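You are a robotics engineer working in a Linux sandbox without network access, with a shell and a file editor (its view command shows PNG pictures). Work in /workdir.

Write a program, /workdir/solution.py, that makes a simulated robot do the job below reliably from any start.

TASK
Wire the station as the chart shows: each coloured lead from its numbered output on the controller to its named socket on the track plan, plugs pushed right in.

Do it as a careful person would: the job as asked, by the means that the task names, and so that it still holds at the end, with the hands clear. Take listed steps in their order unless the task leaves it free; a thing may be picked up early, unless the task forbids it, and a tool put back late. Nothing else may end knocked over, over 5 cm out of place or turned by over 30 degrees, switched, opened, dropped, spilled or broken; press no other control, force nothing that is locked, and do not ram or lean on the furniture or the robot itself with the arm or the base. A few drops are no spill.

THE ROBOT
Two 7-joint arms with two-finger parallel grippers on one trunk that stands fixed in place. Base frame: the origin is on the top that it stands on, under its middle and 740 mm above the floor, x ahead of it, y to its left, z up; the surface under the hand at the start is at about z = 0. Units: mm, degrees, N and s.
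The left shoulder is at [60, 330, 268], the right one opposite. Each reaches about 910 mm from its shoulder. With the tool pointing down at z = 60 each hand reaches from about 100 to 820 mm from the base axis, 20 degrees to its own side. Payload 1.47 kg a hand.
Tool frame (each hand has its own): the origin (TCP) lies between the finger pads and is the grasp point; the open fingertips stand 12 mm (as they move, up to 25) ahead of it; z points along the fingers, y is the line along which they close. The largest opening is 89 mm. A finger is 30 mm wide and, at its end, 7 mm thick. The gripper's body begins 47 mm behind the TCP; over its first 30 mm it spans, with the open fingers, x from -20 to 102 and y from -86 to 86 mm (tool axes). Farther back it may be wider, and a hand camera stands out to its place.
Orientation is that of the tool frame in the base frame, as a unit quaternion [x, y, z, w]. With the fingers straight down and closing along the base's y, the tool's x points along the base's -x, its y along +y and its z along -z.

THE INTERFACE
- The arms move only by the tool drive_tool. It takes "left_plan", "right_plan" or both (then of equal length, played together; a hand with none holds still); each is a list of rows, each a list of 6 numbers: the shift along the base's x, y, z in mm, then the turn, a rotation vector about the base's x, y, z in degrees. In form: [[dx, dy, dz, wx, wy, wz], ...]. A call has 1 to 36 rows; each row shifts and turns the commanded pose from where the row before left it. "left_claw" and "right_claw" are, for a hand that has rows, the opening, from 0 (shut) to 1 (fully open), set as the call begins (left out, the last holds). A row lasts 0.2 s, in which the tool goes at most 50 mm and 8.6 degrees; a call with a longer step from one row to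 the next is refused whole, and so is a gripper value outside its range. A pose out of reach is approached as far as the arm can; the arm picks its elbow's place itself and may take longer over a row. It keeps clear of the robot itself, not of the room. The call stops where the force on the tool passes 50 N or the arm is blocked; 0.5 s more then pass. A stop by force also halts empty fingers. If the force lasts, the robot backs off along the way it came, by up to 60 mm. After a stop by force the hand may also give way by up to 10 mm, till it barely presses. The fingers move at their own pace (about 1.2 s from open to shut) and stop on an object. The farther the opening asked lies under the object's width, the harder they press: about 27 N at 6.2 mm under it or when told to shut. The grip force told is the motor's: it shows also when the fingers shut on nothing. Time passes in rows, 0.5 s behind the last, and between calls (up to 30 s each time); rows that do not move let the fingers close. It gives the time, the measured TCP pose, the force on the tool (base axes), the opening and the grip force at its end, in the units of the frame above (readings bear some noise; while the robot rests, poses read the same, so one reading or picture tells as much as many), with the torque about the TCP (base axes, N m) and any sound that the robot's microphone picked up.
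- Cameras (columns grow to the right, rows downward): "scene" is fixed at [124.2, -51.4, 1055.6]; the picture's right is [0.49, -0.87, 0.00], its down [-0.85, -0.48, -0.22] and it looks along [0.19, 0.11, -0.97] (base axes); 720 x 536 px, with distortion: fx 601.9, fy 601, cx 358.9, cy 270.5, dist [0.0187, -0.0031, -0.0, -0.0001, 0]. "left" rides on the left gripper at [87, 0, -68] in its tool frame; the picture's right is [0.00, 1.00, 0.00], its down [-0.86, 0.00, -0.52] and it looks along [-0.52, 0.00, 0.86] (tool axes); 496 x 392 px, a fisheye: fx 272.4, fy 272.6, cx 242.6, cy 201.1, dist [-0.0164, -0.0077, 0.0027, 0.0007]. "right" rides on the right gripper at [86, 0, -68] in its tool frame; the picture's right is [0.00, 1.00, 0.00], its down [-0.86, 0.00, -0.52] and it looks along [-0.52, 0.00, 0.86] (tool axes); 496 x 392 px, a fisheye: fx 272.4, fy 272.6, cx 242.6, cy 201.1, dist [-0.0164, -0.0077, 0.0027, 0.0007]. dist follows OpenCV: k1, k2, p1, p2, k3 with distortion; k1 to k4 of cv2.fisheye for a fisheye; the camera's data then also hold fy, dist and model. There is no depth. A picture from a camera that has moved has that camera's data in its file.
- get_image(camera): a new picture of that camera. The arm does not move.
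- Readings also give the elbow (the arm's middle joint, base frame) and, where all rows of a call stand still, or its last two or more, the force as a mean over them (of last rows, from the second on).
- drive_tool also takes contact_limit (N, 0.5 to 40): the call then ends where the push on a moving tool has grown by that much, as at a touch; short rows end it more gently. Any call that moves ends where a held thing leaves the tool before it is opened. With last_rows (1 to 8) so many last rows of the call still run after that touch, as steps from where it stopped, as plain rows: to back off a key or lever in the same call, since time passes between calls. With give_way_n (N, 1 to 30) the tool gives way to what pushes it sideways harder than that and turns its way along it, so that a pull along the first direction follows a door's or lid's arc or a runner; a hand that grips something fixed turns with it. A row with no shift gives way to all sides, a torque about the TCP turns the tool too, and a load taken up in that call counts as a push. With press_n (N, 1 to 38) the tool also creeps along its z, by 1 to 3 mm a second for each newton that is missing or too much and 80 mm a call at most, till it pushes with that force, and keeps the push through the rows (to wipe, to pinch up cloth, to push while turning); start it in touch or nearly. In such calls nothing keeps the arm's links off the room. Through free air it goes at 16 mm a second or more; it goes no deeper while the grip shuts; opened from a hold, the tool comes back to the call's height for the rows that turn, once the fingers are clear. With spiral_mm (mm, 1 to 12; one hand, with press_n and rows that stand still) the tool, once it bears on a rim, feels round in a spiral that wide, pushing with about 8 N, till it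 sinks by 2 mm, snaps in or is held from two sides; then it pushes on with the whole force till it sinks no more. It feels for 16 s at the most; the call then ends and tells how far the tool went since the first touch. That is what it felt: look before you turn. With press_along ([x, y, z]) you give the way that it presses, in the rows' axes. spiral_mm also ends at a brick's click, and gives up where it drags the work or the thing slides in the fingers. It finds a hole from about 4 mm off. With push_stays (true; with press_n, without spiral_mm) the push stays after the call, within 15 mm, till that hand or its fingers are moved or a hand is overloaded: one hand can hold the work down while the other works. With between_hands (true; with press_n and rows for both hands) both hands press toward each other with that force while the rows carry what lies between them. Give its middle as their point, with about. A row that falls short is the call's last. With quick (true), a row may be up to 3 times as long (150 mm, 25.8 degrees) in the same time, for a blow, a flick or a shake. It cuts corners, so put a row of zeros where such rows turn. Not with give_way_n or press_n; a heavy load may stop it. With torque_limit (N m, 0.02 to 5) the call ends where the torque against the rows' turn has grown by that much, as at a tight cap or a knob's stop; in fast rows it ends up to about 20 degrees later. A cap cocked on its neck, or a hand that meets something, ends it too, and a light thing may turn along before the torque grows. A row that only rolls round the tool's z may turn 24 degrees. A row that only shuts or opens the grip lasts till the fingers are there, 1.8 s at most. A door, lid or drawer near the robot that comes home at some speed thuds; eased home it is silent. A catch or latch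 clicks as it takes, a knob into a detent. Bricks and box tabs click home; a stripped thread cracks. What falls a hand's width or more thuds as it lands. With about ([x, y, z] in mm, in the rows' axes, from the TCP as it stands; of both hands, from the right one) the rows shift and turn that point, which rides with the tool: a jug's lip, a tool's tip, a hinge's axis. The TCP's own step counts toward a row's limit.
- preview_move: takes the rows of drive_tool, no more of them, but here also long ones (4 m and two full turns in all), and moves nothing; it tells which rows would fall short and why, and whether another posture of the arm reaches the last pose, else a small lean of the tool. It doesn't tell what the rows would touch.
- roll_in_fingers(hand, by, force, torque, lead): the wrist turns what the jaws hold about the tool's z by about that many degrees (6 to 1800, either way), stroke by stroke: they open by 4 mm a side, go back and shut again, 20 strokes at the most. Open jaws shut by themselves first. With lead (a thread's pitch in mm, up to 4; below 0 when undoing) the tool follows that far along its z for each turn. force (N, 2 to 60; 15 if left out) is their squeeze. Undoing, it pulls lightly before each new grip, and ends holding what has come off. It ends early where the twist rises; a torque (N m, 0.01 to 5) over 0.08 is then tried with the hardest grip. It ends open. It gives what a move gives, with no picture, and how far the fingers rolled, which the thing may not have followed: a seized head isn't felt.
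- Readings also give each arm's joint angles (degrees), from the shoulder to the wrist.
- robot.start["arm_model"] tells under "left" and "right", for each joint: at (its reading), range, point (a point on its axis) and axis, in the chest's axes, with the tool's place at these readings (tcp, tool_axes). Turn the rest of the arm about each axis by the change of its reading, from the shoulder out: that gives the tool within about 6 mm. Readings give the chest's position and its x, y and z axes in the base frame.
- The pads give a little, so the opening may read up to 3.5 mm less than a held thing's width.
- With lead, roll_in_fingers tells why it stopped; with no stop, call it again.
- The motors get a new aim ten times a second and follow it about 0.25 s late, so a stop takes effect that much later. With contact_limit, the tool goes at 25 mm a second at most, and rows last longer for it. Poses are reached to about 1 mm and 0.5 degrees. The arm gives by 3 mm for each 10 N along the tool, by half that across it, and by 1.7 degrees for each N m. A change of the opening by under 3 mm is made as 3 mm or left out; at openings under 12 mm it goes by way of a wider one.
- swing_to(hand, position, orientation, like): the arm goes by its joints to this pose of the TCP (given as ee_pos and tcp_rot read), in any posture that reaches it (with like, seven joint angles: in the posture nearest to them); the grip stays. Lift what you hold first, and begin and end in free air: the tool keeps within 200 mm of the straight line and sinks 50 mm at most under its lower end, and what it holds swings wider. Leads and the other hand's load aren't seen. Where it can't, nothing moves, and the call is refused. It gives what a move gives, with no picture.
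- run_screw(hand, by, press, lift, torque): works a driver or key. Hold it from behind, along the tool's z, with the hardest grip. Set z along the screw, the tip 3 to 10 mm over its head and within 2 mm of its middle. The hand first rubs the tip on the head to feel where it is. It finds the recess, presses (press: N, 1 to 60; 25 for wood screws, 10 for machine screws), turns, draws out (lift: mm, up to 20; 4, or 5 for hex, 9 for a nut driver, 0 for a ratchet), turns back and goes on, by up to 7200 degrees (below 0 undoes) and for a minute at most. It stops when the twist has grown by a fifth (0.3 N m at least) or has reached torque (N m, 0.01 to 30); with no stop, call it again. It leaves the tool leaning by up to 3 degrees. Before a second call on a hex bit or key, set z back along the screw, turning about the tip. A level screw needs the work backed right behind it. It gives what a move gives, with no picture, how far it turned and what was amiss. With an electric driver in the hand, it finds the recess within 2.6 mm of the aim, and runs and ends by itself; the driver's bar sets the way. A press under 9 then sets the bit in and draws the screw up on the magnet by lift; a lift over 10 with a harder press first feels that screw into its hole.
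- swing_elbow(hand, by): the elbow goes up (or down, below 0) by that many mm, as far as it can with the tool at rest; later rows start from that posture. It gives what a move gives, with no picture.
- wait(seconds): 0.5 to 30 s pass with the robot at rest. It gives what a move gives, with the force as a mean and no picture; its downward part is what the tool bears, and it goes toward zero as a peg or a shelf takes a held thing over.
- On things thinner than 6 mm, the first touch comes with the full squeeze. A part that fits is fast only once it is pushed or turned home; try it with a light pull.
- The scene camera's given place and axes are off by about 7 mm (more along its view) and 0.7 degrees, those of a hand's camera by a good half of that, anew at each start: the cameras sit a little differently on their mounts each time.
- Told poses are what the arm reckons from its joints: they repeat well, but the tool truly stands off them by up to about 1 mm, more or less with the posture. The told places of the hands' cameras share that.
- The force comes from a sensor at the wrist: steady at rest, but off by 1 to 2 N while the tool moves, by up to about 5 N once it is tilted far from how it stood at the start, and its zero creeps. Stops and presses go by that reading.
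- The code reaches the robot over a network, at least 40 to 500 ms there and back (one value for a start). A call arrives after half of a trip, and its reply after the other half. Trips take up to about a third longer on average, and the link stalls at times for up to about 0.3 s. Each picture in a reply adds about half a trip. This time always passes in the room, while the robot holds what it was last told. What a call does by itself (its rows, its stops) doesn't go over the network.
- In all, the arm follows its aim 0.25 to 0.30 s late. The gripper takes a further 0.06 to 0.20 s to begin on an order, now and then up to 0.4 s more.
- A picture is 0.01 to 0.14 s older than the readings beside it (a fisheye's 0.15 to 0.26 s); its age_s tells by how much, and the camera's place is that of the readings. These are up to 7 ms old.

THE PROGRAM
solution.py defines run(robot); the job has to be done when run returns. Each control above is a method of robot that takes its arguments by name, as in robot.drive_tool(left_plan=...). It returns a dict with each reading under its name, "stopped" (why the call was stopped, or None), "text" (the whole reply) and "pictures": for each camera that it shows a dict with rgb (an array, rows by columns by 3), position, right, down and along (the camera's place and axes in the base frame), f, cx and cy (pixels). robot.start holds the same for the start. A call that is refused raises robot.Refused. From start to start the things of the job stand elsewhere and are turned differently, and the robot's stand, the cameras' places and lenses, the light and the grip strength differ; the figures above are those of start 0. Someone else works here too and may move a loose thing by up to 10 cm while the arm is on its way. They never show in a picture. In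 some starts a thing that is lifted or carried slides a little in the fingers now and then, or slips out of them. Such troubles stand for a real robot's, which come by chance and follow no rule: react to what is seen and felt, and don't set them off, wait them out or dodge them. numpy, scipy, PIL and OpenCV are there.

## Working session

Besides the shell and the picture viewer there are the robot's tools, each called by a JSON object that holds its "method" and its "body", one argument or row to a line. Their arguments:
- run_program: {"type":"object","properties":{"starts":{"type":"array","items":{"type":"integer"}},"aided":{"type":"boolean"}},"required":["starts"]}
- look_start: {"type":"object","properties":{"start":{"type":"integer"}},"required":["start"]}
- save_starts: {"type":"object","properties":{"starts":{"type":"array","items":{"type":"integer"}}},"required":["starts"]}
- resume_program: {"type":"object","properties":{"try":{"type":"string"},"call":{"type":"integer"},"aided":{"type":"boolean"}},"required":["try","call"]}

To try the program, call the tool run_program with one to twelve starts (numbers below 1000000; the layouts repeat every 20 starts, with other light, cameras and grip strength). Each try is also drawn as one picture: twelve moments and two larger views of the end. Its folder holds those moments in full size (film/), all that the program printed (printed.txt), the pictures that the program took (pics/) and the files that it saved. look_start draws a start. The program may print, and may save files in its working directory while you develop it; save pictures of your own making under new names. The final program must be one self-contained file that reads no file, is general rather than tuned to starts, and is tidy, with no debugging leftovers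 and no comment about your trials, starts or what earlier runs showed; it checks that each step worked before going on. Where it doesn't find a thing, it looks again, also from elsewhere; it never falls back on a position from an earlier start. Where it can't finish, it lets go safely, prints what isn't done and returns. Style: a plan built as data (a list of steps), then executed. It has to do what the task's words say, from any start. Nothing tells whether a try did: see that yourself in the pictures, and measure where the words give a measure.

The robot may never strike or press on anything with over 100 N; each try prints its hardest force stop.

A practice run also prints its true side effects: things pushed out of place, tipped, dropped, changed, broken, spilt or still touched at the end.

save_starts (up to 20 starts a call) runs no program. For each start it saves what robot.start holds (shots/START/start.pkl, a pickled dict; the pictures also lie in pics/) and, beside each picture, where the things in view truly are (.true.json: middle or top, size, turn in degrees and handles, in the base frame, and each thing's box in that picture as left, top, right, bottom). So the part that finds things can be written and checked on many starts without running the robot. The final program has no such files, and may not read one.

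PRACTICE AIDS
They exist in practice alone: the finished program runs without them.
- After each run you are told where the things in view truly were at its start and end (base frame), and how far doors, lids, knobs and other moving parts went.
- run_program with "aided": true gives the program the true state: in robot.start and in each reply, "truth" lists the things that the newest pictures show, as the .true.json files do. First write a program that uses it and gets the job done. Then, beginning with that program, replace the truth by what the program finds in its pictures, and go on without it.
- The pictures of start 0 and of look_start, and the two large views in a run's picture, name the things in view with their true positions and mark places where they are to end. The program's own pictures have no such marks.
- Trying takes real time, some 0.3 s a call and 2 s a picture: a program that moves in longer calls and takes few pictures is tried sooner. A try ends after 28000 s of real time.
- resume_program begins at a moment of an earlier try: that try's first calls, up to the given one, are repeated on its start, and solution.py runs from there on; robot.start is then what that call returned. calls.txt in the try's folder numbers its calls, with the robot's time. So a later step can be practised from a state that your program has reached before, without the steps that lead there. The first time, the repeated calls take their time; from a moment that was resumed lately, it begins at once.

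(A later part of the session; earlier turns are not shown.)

```bash
cd /workdir/dev; cat src/35_route.py; cat src_v4/50_job.py
```

```text
# ---------------------------------------------------------------- planning how to take a plug and where to bring it

# The angle from the fingers to the pin. The hand leans back to pick a plug up and forward to plug it in.
PLUGGING_SLANTS = (20, 25, 30, 35, 42)
LAYING_SLANTS = (35, 55, 75, 90, -90, -70)
QUARTER_TURNS = (0, 90, 180, -90)
CARRY_HEIGHT = 155.0
RELEASE_OPENING = 23.0


@dataclass
class Hold:
    """Where a plug's middle is in tool axes, and its slant."""
    centre: np.ndarray
    slant: float

    @classmethod
    def ideal(cls, slant):
        """Held so that one corner of the fingertips clears the board, and the other the socket."""
        upward, _, ahead = turn("y", abs(slant)).T
        front, rear = np.array([HALF_FINGER, 0, FINGERTIP]), np.array([-HALF_FINGER, 0, FINGERTIP])
        centre = (front @ ahead + 4 - HALF_BODY) * ahead + (rear @ upward + HALF_WIDTH - 1) * upward
        return cls(centre * [np.sign(slant), 1, 1], slant)

    def stance_for(self, plug):
        """The stance that puts the held plug where another one is."""
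        lean = np.sign(self.slant) * (90 - plug.pitch) - self.slant
        return stance_with(self.centre, plug.centre, plug.yaw + 180 * (self.slant < 0), lean)

    def plug(self, tool):
        yaw, lean = tool.stance[3:]
        pitch = 90 - np.sign(self.slant) * (lean + self.slant)
        return Plug(tool.to_base(self.centre), yaw + 180 * (self.slant < 0), pitch)


@dataclass
class Route:
    """How an arm takes a plug: its posture over the plug, the slant, and how far the hand is yawed from the plug."""
    cost: float
    arm: Arm
    plug: Plug
    posture: np.ndarray
    slant: float
    skew: float


def grip_opening(skew):
    return 22 + 0.3 * abs((skew + 45) % 90 - 45)


def lifted(stance):
    return raised(stance, np.maximum(CARRY_HEIGHT - stance[..., 2], 0))


def drawn_back(stance):
    return stance - np.r_[tool_pose(stance).axes[:, 2] * 40, 0, 0]


def carry_path(start, ends):
    """Up, across and down, from a stance to each of several."""
    ends = ends.copy()
    ends[..., 3] = start[3] + wrapped(ends[..., 3] - start[3])
    start = np.broadcast_to(start, ends.shape)
    return np.concatenate([np.linspace(start, lifted(start), 4)[1:], np.linspace(lifted(start), lifted(ends), 15)[1:],
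                           np.linspace(lifted(ends), ends, 4)[1:]])


def delivery_costs(arm, joints, start, ends, blocks, cords):
    """The cost of carrying a plug to each end stance (columns) from each posture at the start (rows)."""
    path = carry_path(start, ends)
    postures, reached = arm.chain.follow(np.repeat(joints[:, None], len(ends), 1), path)
    hand = hand_crowding(tool_pose(path[2:]), RELEASE_OPENING, blocks).max(0)
    snags = 0.5 * cord_nearness(tool_pose(ends), cords)
    twist = np.abs(wrapped(ends[:, 3] - start[3])) / 181
    costs = arm.posture_cost(postures, blocks)
    return np.where(reached, costs.max(0) + costs[-1] + snags + penalty(hand, twist), np.inf)


def routes(arm, plug, goals, slants, blocks, cords):
    """The best route for each slant that can bring a plug to one of some goals (all in station axes)."""
    skews = np.array([0, -10, 10, -20, 20, -30, 30] if plug.pitch < 70 else QUARTER_TURNS)
    for slant in slants:
        hold = Hold.ideal(slant)
        starts = [hold.stance_for(replace(plug, yaw=plug.yaw + skew).to_base(arm.station)) for skew in skews]
        grip_costs = [penalty(hand_crowding(tool_pose(raised(start, [1, 15])), grip_opening(skew), blocks).max())
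                      + (skew % 90 > 0) * (skew / 25) ** 2 for skew, start in zip(skews, starts)]
        ends = np.array([hold.stance_for(goal.to_base(arm.station)) for goal in goals])
        ends = ends[hand_crowding(tool_pose(ends), RELEASE_OPENING, blocks) < 1]
        for choice in np.argsort(grip_costs)[:3]:
            if not np.isfinite(grip_costs[choice]) or not len(ends):
                break
            start = starts[choice]
            joints, costs = arm.postures(start, blocks, 8)
            if len(joints):
                deliveries = delivery_costs(arm, arm.chain.swayed(joints), start, ends, blocks, cords)
                costs = costs + np.maximum(*np.split(deliveries, 2)).min(1) + grip_costs[choice]
                if np.isfinite(costs.min()):
                    above = arm.chain.follow(joints[costs.argmin()], np.linspace(start, lifted(start), 4))[0][-1]
                    yield Route(costs.min(), arm, plug, above, slant, skews[choice])
                    break


# ---------------------------------------------------------------- the job

SEARCH_PLACES = [Plug(np.array([x, y, BOARD_TOP]), 0.0) for x, y in (
    (50, 0), (40, 200), (40, -200), (40, 380), (40, -380), (150, 200), (150, -200), (-110, 170), (-110, -170))]
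ELSEWHERE = np.array([(0, 0, 0), (-30, 25, 15), (20, -30, 0), (-25, -25, 30)])
LOW_VIEWPOINTS = [(x, side * y, -side * yaw) for x, y, yaw in ((150, 270, 90), (20, 250, 65), (-90, 130, 35), (-110, 40, 0))
                  for side in (1, -1)]
HOPS = ((0, 0), (-2.5, 0), (-0.5, 2.3), (-0.5, -2.3), (2.5, 0), (-5, 0), (5, 0), (-3, 2.3), (-3, -2.3))
FIRM_PUSH = 25
SNAP_HEIGHT = 5.0  # a plug that stands higher over its seat snaps when it is pushed home
CORD_REACH = 275.0
DETOUR_COST = 2.0


class Job:
    """What is known of the station, and the steps of wiring it. Plugs are kept in station axes."""

    def __init__(self, robot):
        self.arms = [Arm(robot, hand) for hand in SIDE]
        self.doubt = (-85, 85)  # how far to either side the station may stand from where the arms take it to be
        self.wiring = {}
        self.loose = {colour: [] for colour in COLOURS}
        self.seated = {colour: {} for colour in COLOURS}
        self.proud = {}  # by colour and socket, how high each plug shows that does not look right in
        self.tolerated = dict.fromkeys(SOCKETS, 1.9)  # how high a plug that is right in may show
        self.attempt = 0
        self.tried = Counter()

    # ---- moving about

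    def obstacles(self, arm, but=None, parked=False):
        blocks = [row for aside in self.doubt for row in furniture(arm.station.stepped(np.r_[0, aside, np.zeros(4)]))]
        for colour in COLOURS:
            blocks += [plug_block(plug.to_base(arm.station))
                       for plug in [*self.loose[colour], *self.seated[colour].values()] if plug is not but]
        for other in self.arms:
            if other is not arm:
                blocks += other.blocks(PARKED if parked else other.joints)
        return blocks

    def cords(self, arm, but=None):
        return [cord_block(plug.to_base(arm.station))
                for plugs in self.seated.values() for plug in plugs.values() if plug is not but]

    def airspace(self, arm):
        """The obstacles of a travelling hand, which also stays over the cords."""
        return self.obstacles(arm) + self.cords(arm) + [block(arm.station, (-60, -460, 0), (230, 460, 105))]

    def park(self, arm):
        if np.abs(arm.joints - PARKED).max() > 10:
            arm.travel(PARKED, self.airspace(arm))

    def make_way(self, arm):
        for other in self.arms:
            if other is not arm:
                self.park(other)

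    def look_from(self, arm, at, yaws, lean):
        """A view with the camera near a point (station axes), at the most comfortable of some yaws."""
        self.make_way(arm)
        blocks, choices = self.airspace(arm), []
        for shift in np.roll(ELSEWHERE, -self.attempt, 0):
            for yaw in yaws:
                stance = stance_with(CAMERA, arm.station.to_base(at + shift), arm.station.yaw + yaw, lean)
                if hand_crowding(tool_pose(stance), arm.opening, blocks) < 1:
                    choices += zip(*arm.postures(stance, blocks, 1))
            if choices:
                with suppress(Refusal):
                    arm.travel(min(choices, key=lambda choice: choice[1])[0], blocks)
                    return arm.look()
        raise Trouble(f"the {arm.hand} camera cannot get to its viewpoint")

    def look_down(self, arm, x, y, z):
        at = (np.clip(x, -110, 160), y, z)
        return self.look_from(arm, at, arm.side * np.array([0, 30, 60, 90]), 15).within(arm.station)

    # ---- looking

    def locate_station(self, arm):
        """Find the station, and learn how the camera sits on its mount and how it renders colours."""
        side = arm.side
        if arm.opening < 88:
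            arm.grip(89)
        views = [self.look_from(arm, (110, side * 60 - 30, 400), [side * 10], 15)]
        station = find_station(views[0])
        if station is None:
            raise Trouble("the station is not in view")
        for other in self.arms if len(self.doubt) > 1 else [arm]:
            other.station = station
        self.doubt = (0,)
        for x, y, z, yaw, lean in ((70, 40, 270, 70, 10), (80, 130, 250, -15, 35), (-20, -130, 250, 20, -15)):
            views.append(self.look_from(arm, (x, side * y, z), [side * yaw], lean))
        arm.mount, arm.station = calibrate(views, station)
        arm.grey = board_grey(views[0].remounted(arm.mount), arm.station)
        note("station", arm.station.at.round(1), "%.2f" % arm.station.yaw, arm.mount.round(2))

    def lookalikes(self, arm, colour):
        """What has a lead's colour but is no loose plug: its seated end, and the white feet of the arms."""
        feet = [box_corners(arm.station.to_local(other.chain.points[0] * [1, 1, 0.1]), 60, 30) for other in self.arms]
        return feet + [box_corners(plug.centre + 4 * UP, 9, 19) for plug in self.seated[colour].values()]

    def locate_leads(self, arm):
        """Find the plugs on an arm's side of the board."""
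        near = np.array([30, arm.side * 300, 260])
        views = [self.look_from(arm, near, [arm.side * 30], 15).within(arm.station)]
        for colour in COLOURS:
            found = self.loose[colour] + find_plugs(views, colour, near, 170, 2, self.lookalikes(arm, colour))
            best = sorted(found, key=lambda plug: -plug.score)[:2]
            self.loose[colour] = sorted(best, key=lambda plug: abs(plug.centre[1]))

    def study_chart(self):
        arm = self.arms[(self.attempt + 1) % 2]
        self.wiring = read_chart(self.look_from(arm, (50, 0, 385), [0], -42), arm.station)

    def plugs_near(self, guess, colour):
        """The loose plugs of a colour round a guess, seen from both of its sides; the nearest first."""
        arm = min(self.arms, key=lambda arm: -arm.side * guess.centre[1])
        spots = sorted(guess.frame.to_base([(0, -65, 0), (0, 65, 0)]), key=lambda spot: arm.side * spot[1])
        views = [self.look_down(arm, x + 10, y, 230) for x, y, _ in spots]
        found = find_plugs(views, colour, guess.centre, 160, 2 - len(self.seated[colour]), self.lookalikes(arm, colour))
        return sorted((plug for plug in found if plug.score > (0.7 if self.attempt < 2 else 0.55)),
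                      key=lambda plug: np.linalg.norm(plug.centre - guess.centre))

    def sight(self, colour):
        """A loose plug of a lead, looked for first where one was last."""
        known = self.loose[colour]
        last = (known + SEARCH_PLACES)[0].centre
        for guess in known + sorted(SEARCH_PLACES, key=lambda place: np.linalg.norm(place.centre - last)):
            found = self.plugs_near(guess, colour)
            if found and (np.linalg.norm((found[0].centre - guess.centre)[:2]) > 45
                          or abs(np.sin(np.radians(found[0].yaw - guess.yaw))) > 0.6):
                guess = found[0]
                found = self.plugs_near(guess, colour)
            if found:
                unseen = [plug for plug in known if np.linalg.norm(plug.centre - guess.centre) > 100]
                self.loose[colour] = (found + unseen)[:2 - len(self.seated[colour])]
                return found[0]
        raise Trouble(f"no loose {colour} plug shows")

    def low_views(self):
        """Views of the boxes from all round, each by the nearer arm that can get there."""
        views = []
        for x, y, yaw in LOW_VIEWPOINTS[::2] + LOW_VIEWPOINTS[1::2]:
            for arm in sorted(self.arms, key=lambda arm: -arm.side * y):
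                with suppress(Trouble):
                    views.append(self.look_from(arm, (x, y, 190), [yaw], -30).within(arm.station))
                    break
        if len(views) < len(LOW_VIEWPOINTS) / 2:
            raise Trouble("too few viewpoints can be reached")
        return views

    def inspect(self):
        """See whether every plug that was pushed in still stands in its socket, and right in."""
        self.proud = {}
        plugs = {(colour, socket): plug for colour in COLOURS for socket, plug in self.seated[colour].items()}
        heights = standing_heights(self.low_views(), plugs)
        note("  seated?", {key[1]: float(height) for key, height in heights.items()})
        self.proud = {key: height for key, height in heights.items() if height > self.tolerated[key[1]]}

    # ---- handling a plug

    def best_route(self, plug, goals, slants):
        """The easiest route, shunning what was tried before in this step."""
        found = [replace(route, cost=route.cost + self.tried[arm] / 2 + self.tried[arm, route.slant]) for arm in self.arms
                 for route in routes(arm, plug, goals, slants, self.obstacles(arm, plug, parked=True), self.cords(arm, plug))]
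        note(' | '.join('%s %.2f s%d k%d' % (r.arm.hand[0], r.cost, r.slant, r.skew) for r in sorted(found, key=lambda r: r.cost)[:4]))
        return min(found, key=lambda route: route.cost, default=None)

    def set_out(self, route):
        """Bring the hand over the plug of a route."""
        self.tried.update([route.arm, (route.arm, route.slant)])
        self.make_way(route.arm)
        route.arm.travel(route.posture, self.airspace(route.arm))

    def pick(self, route, colour):
        """From over a loose plug, have a close look, go down and take it; returns how it is held."""
        arm, hold, expected = route.arm, Hold.ideal(route.slant), route.plug.to_base(route.arm.station)
        arm.move(raised(hold.stance_for(replace(expected, yaw=expected.yaw + route.skew)), 55), opening=45, speed=0.5)
        seen = fit_plug([arm.look()], colour, expected, SLIDING)
        note("  close look", (seen.centre - expected.centre).round(1), "%.1f %.2f" % (seen.yaw - expected.yaw, seen.score))
        if seen.score < 0.5 or np.linalg.norm(seen.centre - expected.centre) > 7 or abs(seen.yaw - expected.yaw) > 12:
            raise Trouble(f"the {colour} plug is no longer where it was")
        stance = hold.stance_for(replace(seen, yaw=seen.yaw + route.skew))
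        arm.move(raised(stance, 45), opening=grip_opening(route.skew))
        arm.move(raised(stance, 14), speed=0.2, contact_limit=5)
        arm.settle(raised(stance, 14))
        touched = arm.move(raised(stance, -3), speed=0.04, contact_limit=3.5)
        if arm.pose.at[2] > stance[2] + 5:
            raise Trouble("the fingers met something over the plug")
        corners = arm.station.to_local(arm.pose.to_base([(-HALF_FINGER, 0, FINGERTIP), (HALF_FINGER, 0, FINGERTIP)]))
        higher = (corners[:, 2] - surface_height(route.plug.centre)).min()
        note("  down to", (arm.pose.at - stance[:3]).round(1), "touched" * bool(touched), "%.1f" % higher)
        if touched and abs(higher) < 1.5:  # the surface under the plug is now known by touch
            seen = seen.changed(np.r_[0, 0, higher, 0, 0])
        arm.grip(0)
        if not arm.holds_plug:
            raise Trouble("the fingers did not close on the plug")
        peek(arm)
        return replace(hold, centre=arm.pose.to_local(seen.centre) * [1, 0, 1])

    def carry(self, arm, hold, goals):
        """Bring the held plug over the goal that is easiest to get to; returns the stance that puts it there."""
        start = arm.aim.stance
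        ends = np.array([hold.stance_for(goal.to_base(arm.station)) for goal in goals])
        costs = delivery_costs(arm, arm.joints[None], start, raised(ends, 1.5), self.obstacles(arm), self.cords(arm))[0]
        paths = (carry_path(start, ends[index]) for index in np.argsort(costs)[:6] if np.isfinite(costs[index]))
        path = next((path for path in paths if arm.can_pass([*path, drawn_back(path[-1]), lifted(drawn_back(path[-1]))])), None)
        if path is None:
            raise Trouble("there is no way to carry the plug")
        note("  carry yaw %.0f cost %.2f" % (path[-1][3], costs.min()), "best %.0f" % ends[costs.argmin()][3])
        if arm.move(*path[:-3], speed=0.7, contact_limit=15) or not arm.holds_plug:
            raise Trouble("the plug was lost or held back on its way")
        return path[-1]

    def sighted_seat(self, arm, socket, seat):
        """The stance that seats the held plug, corrected halfway by where the socket shows from over it."""
        place = arm.station.to_base(SOCKETS[socket])
        spotted = spot_socket(arm.look(), place, socket in PLAN_SOCKETS, 4)
        note("  socket", None if spotted is None else ((spotted - place) @ turn("z", seat[3])).round(1))
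        return seat if spotted is None else seat + np.r_[(spotted - place) / 2, 0, 0]

    def sweep(self, arm, seat):
        """Brush any cord off the socket with the pin of the held plug."""
        spiral = [np.r_[turn("z", angle)[:2, 0] * min(angle / 60, 10), 0, 0, 0] for angle in range(0, 1000, 45)]
        if not arm.move(raised(seat, PIN + 6), speed=0.15, contact_limit=8):
            arm.move(*raised(seat + spiral, PIN + 1.8), speed=0.2, contact_limit=3)
            arm.shift(5 * UP, 0.1)

    def push(self, arm, seat, force):
        """Push the held plug down with a force; returns how high over its seat it stays."""
        arm.shift((seat[2] - 22 - arm.aim.at[2]) * UP, 0.03, contact_limit=force)
        note("    push", force, "short %.1f" % (arm.pose.at[2] - seat[2]), ((arm.pose.at - seat[:3]) @ turn("z", seat[3])[:, :2]).round(1), "SNAP" * arm.snapped)
        return arm.pose.at[2] - seat[2]

    def push_home(self, arm, seat):
        """Push the held plug into the socket under it, feeling for the hole in small hops, until it snaps."""
        for hop in HOPS:
            over = raised(seat + np.r_[turn("z", seat[3])[:, :2] @ hop, 0, 0], PIN + 5)
            if arm.move(over, speed=0.15, contact_limit=8) == FELL_SHORT:
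                break
            arm.settle(over)
            note("  hop", hop)
            mouth = min(self.push(arm, seat, 3.5), PIN + 1.5)
            self.push(arm, seat, 9)
            entered = arm.snapped or self.push(arm, seat, 16) < mouth - 1.5
            if entered:
                self.push(arm, seat, FIRM_PUSH)
            if arm.snapped:
                return
            peek(arm)
            arm.shift((over[2] - arm.aim.at[2]) * UP, 0.1)
            if entered or not arm.holds_plug:
                break
        raise Trouble("the plug does not go in")

    def let_go(self, arm):
        """Open the fingers, draw them off the plug and rise."""
        arm.grip(max(arm.opening, RELEASE_OPENING))
        back = drawn_back(arm.aim.stance)
        for goal in (back, back, lifted(back)):
            if np.linalg.norm(goal[:3] - arm.aim.at) > 3:
                arm.shift(goal[:3] - arm.aim.at, 0.2, contact_limit=6)
        peek(arm)

    def resting_places(self, colour):
        """Places beside the boxes, off the other leads and within the cord's reach, where a plug can be laid down."""
        places = [Plug(np.array([x, side * y, BOARD_TOP + HALF_WIDTH]), -side * yaw)
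                  for side in (-1, 1) for x in (0, 60) for y in (205, 240, 275) for yaw in (0, 40)]
        places = [place for place in places
                  if all(np.linalg.norm(place.centre - plug.centre) < CORD_REACH for plug in self.seated[colour].values())]
        leads = [plug.along(np.arange(-170, 30, 10)) for plugs in self.loose.values() for plug in plugs]
        free = [place for place in places if all(np.linalg.norm(lead - place.centre, axis=1).min() > 24 for lead in leads)]
        return free or places

    def lay_down(self, arm, hold, places):
        """Set the held plug down at one of some places or, if it is held back, under where it got to."""
        with suppress(Trouble):
            self.carry(arm, hold, places)
        if arm.holds_plug:
            arm.shift(-hold.plug(arm.pose).centre[2] * UP, 0.1, contact_limit=3.5)

    @contextmanager
    def holding(self, route, colour):
        """Take a plug; afterwards lay it down, unless it has snapped into a socket, and let go."""
        arm = route.arm
        self.set_out(route)
        try:
            hold, arm.snapped = self.pick(route, colour), False
            self.loose[colour].remove(route.plug)
            origin = hold.plug(arm.pose.within(arm.station))
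            try:
                yield hold
            except Trouble as trouble:
                note("TROUBLE (holding)", trouble)
                if arm.holds_plug:
                    self.lay_down(arm, hold, [origin] + self.resting_places(colour))
                raise
            finally:
                if not arm.snapped:
                    left = hold.plug(arm.pose.within(arm.station))
                    self.loose[colour].insert(0, Plug(np.r_[left.centre[:2], BOARD_TOP], left.yaw))
        finally:
            self.let_go(arm)

    def route_to(self, colour, goals):
        """A route that brings a plug of a lead to a goal. One that lies awkwardly is first laid elsewhere."""
        for detours in itertools.count():
            plug = self.sight(colour)
            direct = self.best_route(plug, goals, PLUGGING_SLANTS)
            if direct and direct.cost < DETOUR_COST * (1 + detours + self.attempt):
                return direct
            places = self.resting_places(colour)
            detour = self.best_route(plug, places, LAYING_SLANTS) if detours < 2 else None
            if direct and not (detour and detour.cost + DETOUR_COST < direct.cost):
                return direct
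            if detour is None:
                raise Trouble(f"no hand can take the {colour} plug where it lies")
            with self.holding(detour, colour) as hold:
                self.lay_down(detour.arm, hold, places)

    def connect(self, colour, socket):
        """Bring one end of a lead into a socket."""
        note("==", colour, socket)
        if self.attempt in (2, 4):  # the other end may lie better
            self.loose[colour].reverse()
        goals = [seated_plug(socket, yaw) for yaw in range(-180, 180, 15)]
        route = self.route_to(colour, goals)
        with self.holding(route, colour) as hold:
            arm = route.arm
            seat = self.sighted_seat(arm, socket, self.carry(arm, hold, goals))
            if self.attempt:
                self.sweep(arm, seat)
            self.push_home(arm, seat)
            self.seated[colour][socket] = seated_plug(socket, seat[3] - arm.station.yaw)

    def push_again(self, plug, height):
        """Take hold of a plug that stands about so high over its seat and push it home; returns whether it snapped."""
        route = self.best_route(plug, [replace(plug, yaw=plug.yaw + skew) for skew in QUARTER_TURNS], PLUGGING_SLANTS)
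        if route is None:
            raise Trouble("no hand can take the plug where it stands")
        arm = route.arm
        seat = Hold.ideal(route.slant).stance_for(replace(plug, yaw=plug.yaw + route.skew).to_base(arm.station))
        stance = raised(seat, height)
        self.set_out(route)
        arm.move(lifted(drawn_back(stance)), opening=RELEASE_OPENING)
        try:
            if arm.move(drawn_back(stance), stance, speed=0.2, contact_limit=6):
                raise Trouble("the fingers met something over the plug")
            arm.settle(stance)
            arm.grip(0)
            peek(arm)
            if not arm.holds_plug:
                raise Trouble("the fingers did not close on the plug")
            arm.snapped = False
            self.push(arm, seat, FIRM_PUSH)
        finally:
            self.let_go(arm)
        return arm.snapped

    def press(self, colour, socket):
        """Push home a plug that does not look right in. If it may be out and is not felt in place, it counts as loose."""
        note("== press", colour, socket)
        height = self.proud[colour, socket]
        shows = np.isfinite(height)
        try:
            if not self.push_again(self.seated[colour][socket], height if shows else 2):
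                if shows and height > SNAP_HEIGHT:
                    raise Trouble("the plug does not go in")
                self.tolerated[socket] = max(height, 2) + 1
        except Trouble as trouble:
            if height <= SNAP_HEIGHT:
                raise
            note("UNSEATED", trouble)
            self.loose[colour].append(self.seated[colour].pop(socket))

    # ---- the plans

    def preparation(self):
        plan = []
        for arm in self.arms:
            plan += [Step(f"find the station with the {arm.hand} camera", partial(self.locate_station, arm)),
                     Step(f"find the leads on the {arm.hand}", partial(self.locate_leads, arm))]
        return plan + [Step("read the chart", self.study_chart)]

    def connections(self):
        """The steps still to do: the leads that lie nearest first, and of each its nearer socket first."""
        lying = {colour: (plugs + SEARCH_PLACES)[0].centre for colour, plugs in self.loose.items()}
        return [Step(f"plug the {colour} lead into {socket}", partial(self.connect, colour, socket), tries=6)
                for colour in sorted(self.wiring, key=lambda colour: abs(lying[colour][1]))
                for socket in sorted(self.wiring[colour], key=lambda name: np.linalg.norm(SOCKETS[name] - lying[colour]))
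                if socket not in self.seated[colour]]

    def inspection(self):
        return [Step("inspect the plugs", self.inspect)]

    def pressings(self):
        return [Step(f"push the {colour} plug right into {socket}", partial(self.press, colour, socket))
                for colour, socket in self.proud]

    def ending(self):
        return [Step(f"bring the {arm.hand} hand clear", partial(self.park, arm)) for arm in reversed(self.arms)]

    def execute(self, plan):
        """Do the steps of a plan, each until it works or its tries are spent; returns those that are not done."""
        undone = []
        for step in plan:
            self.tried.clear()
            for self.attempt in range(step.tries):
                try:
                    step.action()
                    break
                except Trouble as trouble:
                    note("TROUBLE", trouble)
            else:
                undone.append(step)
        return undone


@dataclass
class Step:
    purpose: str
    action: object
    tries: int = 4


def run(robot):
    job = Job(robot)
    undone = job.execute(job.preparation())
    if not undone:
        for _ in range(4):
            job.execute(job.pressings())
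            job.execute(job.connections())
            undone = job.execute(job.inspection()) + job.pressings() + job.connections()
            if not undone:
                break
    undone += job.execute(job.ending())
    print("\n".join(f"Not done: {step.purpose}" for step in undone) or "The station is wired.")
```

```bash
cd /workdir/dev; diff src_v4/50_job.py src/50_job.py; cat build.sh dbg.py h_state.py h_twist.py; cat runs/020_start78/trace.txt ../runs/020_start78/trace.txt 2>/dev/null | cut -c1-200
```

```text
10c10
< SNAP_HEIGHT = 5.0  # a plug that stands higher over its seat snaps when it is pushed home
---
> PROUD = 2.0
25c25
<         self.tolerated = dict.fromkeys(SOCKETS, 1.9)  # how high a plug that is right in may show
---
>         self.reseatings = Counter()
158c158,159
<         self.proud = {key: height for key, height in heights.items() if height > self.tolerated[key[1]]}
---
>         self.proud = {key: height for key, height in heights.items()
>                       if height >= PROUD + self.reseatings[key] and self.reseatings[key] < 2}
200a202,216
>     def unplug(self, route):
>         """From over a plug that stands in a socket, take it and pull it out; returns how it is held."""
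>         arm, hold = route.arm, Hold.ideal(route.slant)
>         stance = hold.stance_for(replace(route.plug, yaw=route.plug.yaw + route.skew).to_base(arm.station))
>         arm.move(lifted(drawn_back(stance)), opening=RELEASE_OPENING)
>         if arm.move(drawn_back(stance), stance, speed=0.2, contact_limit=6):
>             raise Trouble("the fingers met something over the plug")
>         arm.settle(stance)
>         arm.grip(0)
>         peek(arm)
>         if not arm.holds_plug:
>             raise Trouble("the fingers did not close on the plug")
>         arm.shift((PIN + 5) * UP, 0.1, contact_limit=FIRM_PUSH)
>         return hold
> 
215,218c231,253
<     def sighted_seat(self, arm, socket, seat):
<         """The stance that seats the held plug, corrected halfway by where the socket shows from over it."""
<         place = arm.station.to_base(SOCKETS[socket])
<         spotted = spot_socket(arm.look(), place, socket in PLAN_SOCKETS, 4)
---
>     def sweep(self, arm, seat, cord, reach):
>         """Set the pin of the held plug down by the socket, away from a cord, and push the cord off with it."""
>         way = max(turn("z", np.arange(0, 360, 15))[..., 0], key=lambda way: np.linalg.norm(cord + 7 * way, axis=1).min())
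>         note("  sweep", way.round(1), reach)
>         arm.move(raised(seat - np.r_[7 * way, 0, 0], PIN + 7), speed=0.15, contact_limit=8)
>         self.push(arm, seat, 3.5)
>         arm.shift(1.2 * UP, 0.1)
>         arm.shift((7 + reach) * way, 0.1, contact_limit=4)
>         peek(arm)
>         arm.move(raised(arm.aim.stance, 10), lifted(seat), speed=0.2, contact_limit=8)
> 
>     def prepared_seat(self, arm, socket, seat):
>         """Clear a socket of cords; returns the stance that seats the held plug, put halfway to where the socket shows."""
>         place, view = arm.station.to_base(SOCKETS[socket]), arm.look()
>         for reach in (16, 22, 28):
>             cord = cord_points(view, place)
>             note("  cord", np.linalg.norm(cord, axis=1).min(initial=99).round(1))
>             if (np.linalg.norm(cord, axis=1) < 10).any():
>                 self.sweep(arm, seat, cord, reach)
>                 view = arm.look()
>             else:
>                 break
>         spotted = spot_socket(view, place, socket in PLAN_SOCKETS, 4)
222,228d256
<     def sweep(self, arm, seat):
<         """Brush any cord off the socket with the pin of the held plug."""
<         spiral = [np.r_[turn("z", angle)[:2, 0] * min(angle / 60, 10), 0, 0, 0] for angle in range(0, 1000, 45)]
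<         if not arm.move(raised(seat, PIN + 6), speed=0.15, contact_limit=8):
<             arm.move(*raised(seat + spiral, PIN + 1.8), speed=0.2, contact_limit=3)
<             arm.shift(5 * UP, 0.1)
< 
288c316,317
<             hold, arm.snapped = self.pick(route, colour), False
---
>             hold = self.unplug(route) if route.plug.pitch == 90 else self.pick(route, colour)
>             arm.snapped = False
320a350,356
>     def plug_in(self, route, colour, socket, goals):
>         with self.holding(route, colour) as hold:
>             arm = route.arm
>             seat = self.prepared_seat(arm, socket, self.carry(arm, hold, goals))
>             self.push_home(arm, seat)
>             self.seated[colour][socket] = seated_plug(socket, seat[3] - arm.station.yaw)
> 
327,334c363
<         route = self.route_to(colour, goals)
<         with self.holding(route, colour) as hold:
<             arm = route.arm
<             seat = self.sighted_seat(arm, socket, self.carry(arm, hold, goals))
<             if self.attempt:
<                 self.sweep(arm, seat)
<             self.push_home(arm, seat)
<             self.seated[colour][socket] = seated_plug(socket, seat[3] - arm.station.yaw)
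---
>         self.plug_in(self.route_to(colour, goals), colour, socket, goals)
336,361c365,366
<     def push_again(self, plug, height):
<         """Take hold of a plug that stands about so high over its seat and push it home; returns whether it snapped."""
<         route = self.best_route(plug, [replace(plug, yaw=plug.yaw + skew) for skew in QUARTER_TURNS], PLUGGING_SLANTS)
<         if route is None:
<             raise Trouble("no hand can take the plug where it stands")
<         arm = route.arm
<         seat = Hold.ideal(route.slant).stance_for(replace(plug, yaw=plug.yaw + route.skew).to_base(arm.station))
<         stance = raised(seat, height)
<         self.set_out(route)
<         arm.move(lifted(drawn_back(stance)), opening=RELEASE_OPENING)
<         try:
<             if arm.move(drawn_back(stance), stance, speed=0.2, contact_limit=6):
<                 raise Trouble("the fingers met something over the plug")
<             arm.settle(stance)
<             arm.grip(0)
<             peek(arm)
<             if not arm.holds_plug:
<                 raise Trouble("the fingers did not close on the plug")
<             arm.snapped = False
<             self.push(arm, seat, FIRM_PUSH)
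<         finally:
<             self.let_go(arm)
<         return arm.snapped
< 
<     def press(self, colour, socket):
<         """Push home a plug that does not look right in. If it may be out and is not felt in place, it counts as loose."""
---
>     def reseat(self, colour, socket):
>         """Pull out a plug that does not look right in, and plug it in anew."""
362a368,369
>         if socket not in self.seated[colour]:
>             return
364c371,373
<         shows = np.isfinite(height)
---
>         plug = self.seated[colour].pop(socket).changed(np.r_[0, 0, height if np.isfinite(height) else PROUD, 0, 0])
>         self.loose[colour].append(plug)
>         goals = [seated_plug(socket, plug.yaw + skew) for skew in QUARTER_TURNS]
366,374c375,384
<             if not self.push_again(self.seated[colour][socket], height if shows else 2):
<                 if shows and height > SNAP_HEIGHT:
<                     raise Trouble("the plug does not go in")
<                 self.tolerated[socket] = max(height, 2) + 1
<         except Trouble as trouble:
<             if height <= SNAP_HEIGHT:
<                 raise
<             note("UNSEATED", trouble)
<             self.loose[colour].append(self.seated[colour].pop(socket))
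---
>             route = self.best_route(plug, goals, PLUGGING_SLANTS)
>             if route is None:
>                 raise Trouble(f"no hand can take the {colour} plug where it stands")
>             self.plug_in(route, colour, socket, [goals[QUARTER_TURNS.index(route.skew)]])
>             self.reseatings[colour, socket] += 1
>         except Trouble:
>             if plug in self.loose[colour] and (height < 5 or self.attempt == 0):
>                 self.loose[colour].remove(plug)
>                 self.seated[colour][socket] = seated_plug(socket, plug.yaw)
>             raise
397c407
<         return [Step(f"push the {colour} plug right into {socket}", partial(self.press, colour, socket))
---
>         return [Step(f"push the {colour} plug right into {socket}", partial(self.reseat, colour, socket))
#!/bin/bash
cd /workdir/dev; cat src/*.py $@ dbg.py > ../solution.py; python3 -m py_compile ../solution.py && wc -l ../solution.py
# ---- development logging
import pickle, time as _time, traceback
LOG = []
_log = open('log.pkl', 'wb')
LIMIT = 2300
_trace = open('trace.txt', 'w')
def note(*a):
    print(*a, file=_trace); _trace.flush()
_drive, _look, _swing, _read = Arm.drive, Arm.look, Arm.swing, Arm.read
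_N = [0, 0.0]
def _fmt(v): return ' '.join('%.1f' % x for x in v)
def _r(self, reply):
    _read(self, reply); _N[1] = reply['t']; self.text = reply['text']; self.force = np.array(reply[f'{self.hand}_contact_force'], float)
    if _N[1] > LIMIT: raise RuntimeError('practice time limit')
def _d(self, rows, opening=None, **o):
    want = self.aim
    for r in rows: want = want.stepped(r)
    s = _drive(self, rows, opening, **o); _N[0] += -(-len(rows) // 36)
    e = want.step_to(self.pose)
    note('   .%d t%.0f %s n=%d %s at %s err %s/%.1f F %s op %.1f J %s %s' % (_N[0], _N[1], self.hand[0], len(rows), {k: v for k, v in o.items() if k != 'press_along'} or '', _fmt(self.pose.at), _fmt(e[:3]), np.linalg.norm(e[3:]), _fmt(self.force), self.opening, self.joints.round().astype(int).tolist(), (s or '')[:90]))
    if 'heard' in self.text.lower() and 'snap' not in self.text or 'fell short' in (s or '') or 'left the' in (s or ''): note('      text:', ' '.join(l for l in self.text.split('\n') if not l.startswith(('left_', 'right_', 'chest', 't:')))[:500])
    return s
def _l(self):
    v = _look(self); _N[0] += 2
    LOG.append(0); pickle.dump(dict(hand=self.hand, picture=v.picture, at=v.tool.at, axes=v.tool.axes, opening=v.opening, mount=self.mount.copy(), grey=self.grey.copy(), joints=self.joints, station=(self.station.at, self.station.axes)), _log); _log.flush()
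    note('   .%d %s look #%d' % (_N[0], self.hand[0], len(LOG) - 1))
    return v
def _s(self, joints):
    try: _swing(self, joints); _N[0] += 1
    except Trouble as t:
        note('SWING', t, joints.round().astype(int).tolist(), self.stopped); raise
    note('   .%d t%.0f %s swing at %s J %s off %.1f %s' % (_N[0], _N[1], self.hand[0], _fmt(self.pose.at), self.joints.round().astype(int).tolist(), np.abs(joints - self.joints).max(), self.stopped or ''))
Arm.drive, Arm.look, Arm.swing, Arm.read = _d, _l, _s, _r
def peek(arm): arm.look()
_run = run
def run(robot):
    try: _run(robot)
    except Exception as e:
        note(traceback.format_exc()); print('EXC', repr(e)[:200])
    finally:
        print('cpu %.0f t %.0f calls %d' % (_time.process_time(), _N[1], _N[0]))
CALIB= {'018_start78': {'left': ([-2.1937, 2.2206, -0.4668, -0.439, -0.0221, 0.1511], [100.37, 94.15, 95.31], [254.669, -29.959, 0.076], -5.321825477421563), 'right': ([-2.0138, -1.0259, -1.3306, 0.0688, 0.0742, -0.2841], [112.19, 108.02, 114.83], [255.175, -30.689, 0.125], -5.311664657177533)}, '018_start70': {'left': ([0.8056, 3.0572, -3.8243, 0.1101, 0.1112, 0.1742], [80.37, 77.69, 76.24], [245.564, -33.246, 0.3], -0.37454011074345234), 'right': ([-0.523, 2.6461, 7.0726, -0.4177, 0.1943, 0.5069], [96.97, 93.53, 91.97], [244.98, -32.646, 0.063], -0.43162851092623694)}}
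def restored(robot, run):
    job = Job(robot)
    for arm in job.arms:
        m, g, at, yaw = CALIB[run][arm.hand]
        arm.mount, arm.grey, arm.station = np.array(m), np.array(g), Pose(np.array(at), turn("z", yaw))
    return job

YAWS= {'018_start70': {('red', 'MAIN'): -74.6, ('red', 'output 3'): 30.4, ('green', 'WEST'): -44.6, ('green', 'output 5'): 0.4, ('blue', 'output 1'): 0.4, ('blue', 'LOOP'): -104.6, ('purple', 'output 7'): -14.6, ('purple', 'SIGNAL'): 45.4, ('white', 'output 4'): 15.4, ('white', 'EAST'): -59.6, ('yellow', 'YARD'): -74.6, ('yellow', 'output 2'): 30.4, ('orange', 'LAMPS'): -59.6, ('orange', 'output 6'): -29.6}, '018_start78': {('red', 'MAIN'): -74.7, ('red', 'output 3'): 30.3, ('green', 'WEST'): -44.7, ('green', 'output 5'): -29.7, ('blue', 'output 1'): 0.3, ('blue', 'LOOP'): -104.7, ('purple', 'output 7'): -14.7, ('purple', 'SIGNAL'): 45.3, ('white', 'output 4'): -14.7, ('white', 'EAST'): -74.7, ('yellow', 'YARD'): -74.7, ('yellow', 'output 2'): 15.3, ('orange', 'LAMPS'): -44.7, ('orange', 'output 6'): -14.7}}
def run(robot):
    job = restored(robot, '018_start78'); job.doubt = (0,)
    arm = job.arms[1]
    st = arm.pose.stance
    seat = np.r_[226.8, -106.6, 80.3, st[3:]]
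    job.push_home(arm, seat)
    place = arm.station.to_base(SOCKETS['output 6'])
    for a in (45, -45, -45, 45, 45, -45):
        n = 8
        arm.drive([np.r_[0, 0, 0, 0, 0, a / n]] * n, press_n=15, press_along=[0, 0, -1], about=((place - arm.pose.at) * [1, 1, 0]).tolist())
        arm.aim = arm.pose
        job.push(arm, seat, 20)
        peek(arm)
    job.let_go(arm)
    for x, y, yaw in ((20, -250, 65), (-90, -130, 35)):
        job.look_from(arm, (x, y, 190), [yaw], -30)
   .1 t1009 r n=9 {'contact_limit': 8} at 226.6 -106.4 94.6 err -0.2 0.2 -0.7/0.1 F -0.4 -0.1 0.3 op 12.0 J [78, -15, 2, 163, -52, 56, -40] 
   .2 t1010 r n=2  at 226.7 -106.7 95.2 err -0.3 0.1 -0.8/0.1 F -0.4 -0.1 -0.1 op 12.0 J [78, -15, 2, 163, -52, 56, -40] 
  hop (0, 0)
   .3 t1012 r n=28 {'contact_limit': 3.5} at 226.9 -106.3 90.7 err -0.1 0.5 32.4/0.1 F -0.8 -0.1 0.4 op 12.0 J [78, -14, 2, 163, -52, 55, -39] stopped in row 5 (right hand): the force on the tool chan
    push 3.5 short 10.4 [-0.   0.3] 
   .4 t1014 r n=24 {'contact_limit': 9} at 226.7 -106.1 86.7 err -0.2 0.2 28.4/0.4 F -0.1 0.2 0.5 op 12.0 J [78, -13, 3, 163, -53, 55, -38] stopped in row 7 (right hand): the force on the tool changed
    push 9 short 6.4 [-0.3  0.4] 
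   .5 t1016 r n=21 {'contact_limit': 16} at 226.3 -106.1 82.5 err -0.4 0.0 24.2/0.3 F -2.8 -1.1 3.0 op 12.0 J [77, -12, 3, 163, -54, 54, -37] stopped in row 9 (right hand): the force on the tool chang
    push 16 short 2.2 [-0.6  0.3] SNAP
   .6 t1019 r n=18 {'contact_limit': 25} at 225.1 -105.4 79.2 err -1.2 0.7 20.9/0.4 F -4.3 -2.0 6.5 op 12.0 J [77, -11, 4, 162, -54, 54, -36] stopped in row 11 (right hand): the force on the tool chan
    push 25 short -1.1 [-2.   0.5] SNAP
   .7 t1021 r n=8 {'press_n': 15, 'about': [22.298842647936283, -8.928293258826272, -0.0]} at 225.1 -119.6 76.9 err 0.0 -14.2 -2.3/8.6 F -6.6 -2.7 15.5 op 12.0 J [68, -33, -4, 181, -90, 32, -52] the a
      text: right hand out of reach, approached as far as the arm can: row 7 (row 7: joint 4 at its end (1 is at the shoulder); short by 1.0 mm and 3.0 degrees) right joints allow a turn about the too
   .8 t1023 r n=14 {'contact_limit': 20} at 225.0 -119.8 76.9 err -0.1 -0.2 18.6/0.3 F 0.2 -0.9 2.4 op 12.0 J [68, -33, -4, 181, -89, 32, -52] stopped in row 5 (right hand): the force on the tool chan
    push 20 short -3.4 [  2.9 -13. ] SNAP
   .10 r look #0
   .11 t1026 r n=8 {'press_n': 15, 'about': [22.398842647936277, 5.471706741173719, -0.0]} at 227.2 -102.6 76.8 err 2.2 17.2 -0.1/0.2 F -4.3 -5.3 14.1 op 12.0 J [74, -6, 6, 158, -48, 57, -33] the arm 
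      text: right joints allow a turn about the tool's z of: [210.0, -140.0]
   .12 t1028 r n=14 {'contact_limit': 20} at 227.0 -102.5 76.8 err -0.2 0.1 18.5/0.3 F -0.9 -1.1 1.2 op 12.0 J [74, -6, 6, 157, -48, 57, -33] stopped in row 6 (right hand): the force on the tool chang
    push 20 short -3.5 [-1.2  3.9] SNAP
   .14 r look #1
   .15 t1032 r n=8 {'press_n': 15, 'about': [20.19884264793629, -11.728293258826284, -0.0]} at 240.3 -92.1 76.9 err 13.3 10.4 0.1/1.0 F -6.5 -6.2 15.1 op 12.0 J [68, 10, 3, 136, -25, 72, -20] the arm 
      text: right joints allow a turn about the tool's z of: [200.0, -160.0]
   .16 t1034 r n=14 {'contact_limit': 20} at 240.3 -92.1 77.1 err 0.0 0.0 18.8/0.2 F -4.6 -2.6 2.1 op 12.0 J [68, 10, 3, 136, -25, 72, -20] stopped in row 7 (right hand): the force on the tool changed
    push 20 short -3.2 [ 7.6 18.3] SNAP
   .18 r look #2
   .19 t1037 r n=8 {'press_n': 15, 'about': [6.898842647936277, -22.228293258826284, -0.0]} at 227.3 -102.1 76.9 err -13.0 -10.0 -0.2/1.2 F -4.3 -4.2 13.7 op 12.0 J [71, -6, 9, 157, -48, 56, -33] the 
      text: right joints allow a turn about the tool's z of: [210.0, -140.0]
   .20 t1039 r n=14 {'contact_limit': 20} at 227.1 -102.1 76.9 err -0.2 0.0 18.6/0.5 F -0.7 -1.7 1.7 op 12.0 J [71, -6, 9, 157, -48, 57, -33] stopped in row 6 (right hand): the force on the tool chang
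    push 20 short -3.4 [-1.3  4.3] SNAP
   .22 r look #3
   .23 t1043 r n=8 {'press_n': 15, 'about': [20.098842647936266, -11.728293258826284, -0.0]} at 225.4 -118.8 76.6 err -1.7 -16.7 -0.3/0.7 F -7.2 -6.2 17.3 op 12.5 J [63, -33, 1, 181, -88, 30, -51] the
      text: right joints allow a turn about the tool's z of: [220.0, -120.0]
   .24 t1045 r n=14 {'contact_limit': 20} at 225.3 -119.2 76.7 err -0.1 -0.4 18.4/0.3 F -1.0 -2.5 2.0 op 12.0 J [65, -33, 0, 181, -88, 31, -51] stopped in row 5 (right hand): the force on the tool cha
    push 20 short -3.6 [  3.  -12.3] SNAP
   .26 r look #4
   .27 t1048 r n=8 {'press_n': 15, 'about': [21.99884264793627, 4.971706741173719, -0.0]} at 228.1 -103.1 76.6 err 2.8 16.1 -0.1/0.3 F -4.7 -6.3 14.3 op 12.0 J [72, -6, 7, 158, -48, 57, -33] the arm f
      text: right joints allow a turn about the tool's z of: [210.0, -140.0]
   .28 t1050 r n=14 {'contact_limit': 20} at 228.4 -102.9 77.0 err 0.3 0.2 18.7/0.6 F -3.9 -2.8 2.5 op 12.0 J [72, -6, 8, 157, -48, 57, -34] stopped in row 6 (right hand): the force on the tool change
    push 20 short -3.3 [0.2 4. ] SNAP
   .30 r look #5
   .31 t1053 r n=1  at 228.3 -103.2 77.0 err -0.1 -0.3 0.0/0.4 F -0.8 -0.3 0.0 op 22.9 J [72, -7, 8, 158, -48, 56, -34] 
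   .32 t1055 r n=5 {'contact_limit': 6} at 205.1 -89.4 106.2 err -0.0 0.3 -0.5/0.9 F -0.5 -0.2 0.2 op 22.9 J [75, -11, 10, 156, -41, 62, -37] 
   .33 t1058 r n=6 {'contact_limit': 6} at 205.6 -89.6 154.3 err 0.5 0.1 -0.7/0.9 F -0.2 0.0 -0.1 op 22.9 J [76, -19, 11, 154, -37, 69, -44] 
   .35 r look #6
   .36 t1061 r swing at 369.1 -11.6 213.3 J [47, -20, -2, 153, -92, 16, -62] off 1.4 
   .37 t1063 r swing at 307.3 -187.1 174.5 J [18, -22, -15, 152, -146, -36, -82] off 2.4 
   .39 r look #7
   .40 t1066 r swing at 279.8 -125.7 209.9 J [3, -35, 16, 153, -138, -38, -56] off 0.6 
   .41 t1067 r swing at 248.8 -97.6 175.0 J [-10, -47, 45, 154, -130, -40, -30] off 0.7 
   .43 r look #8
```

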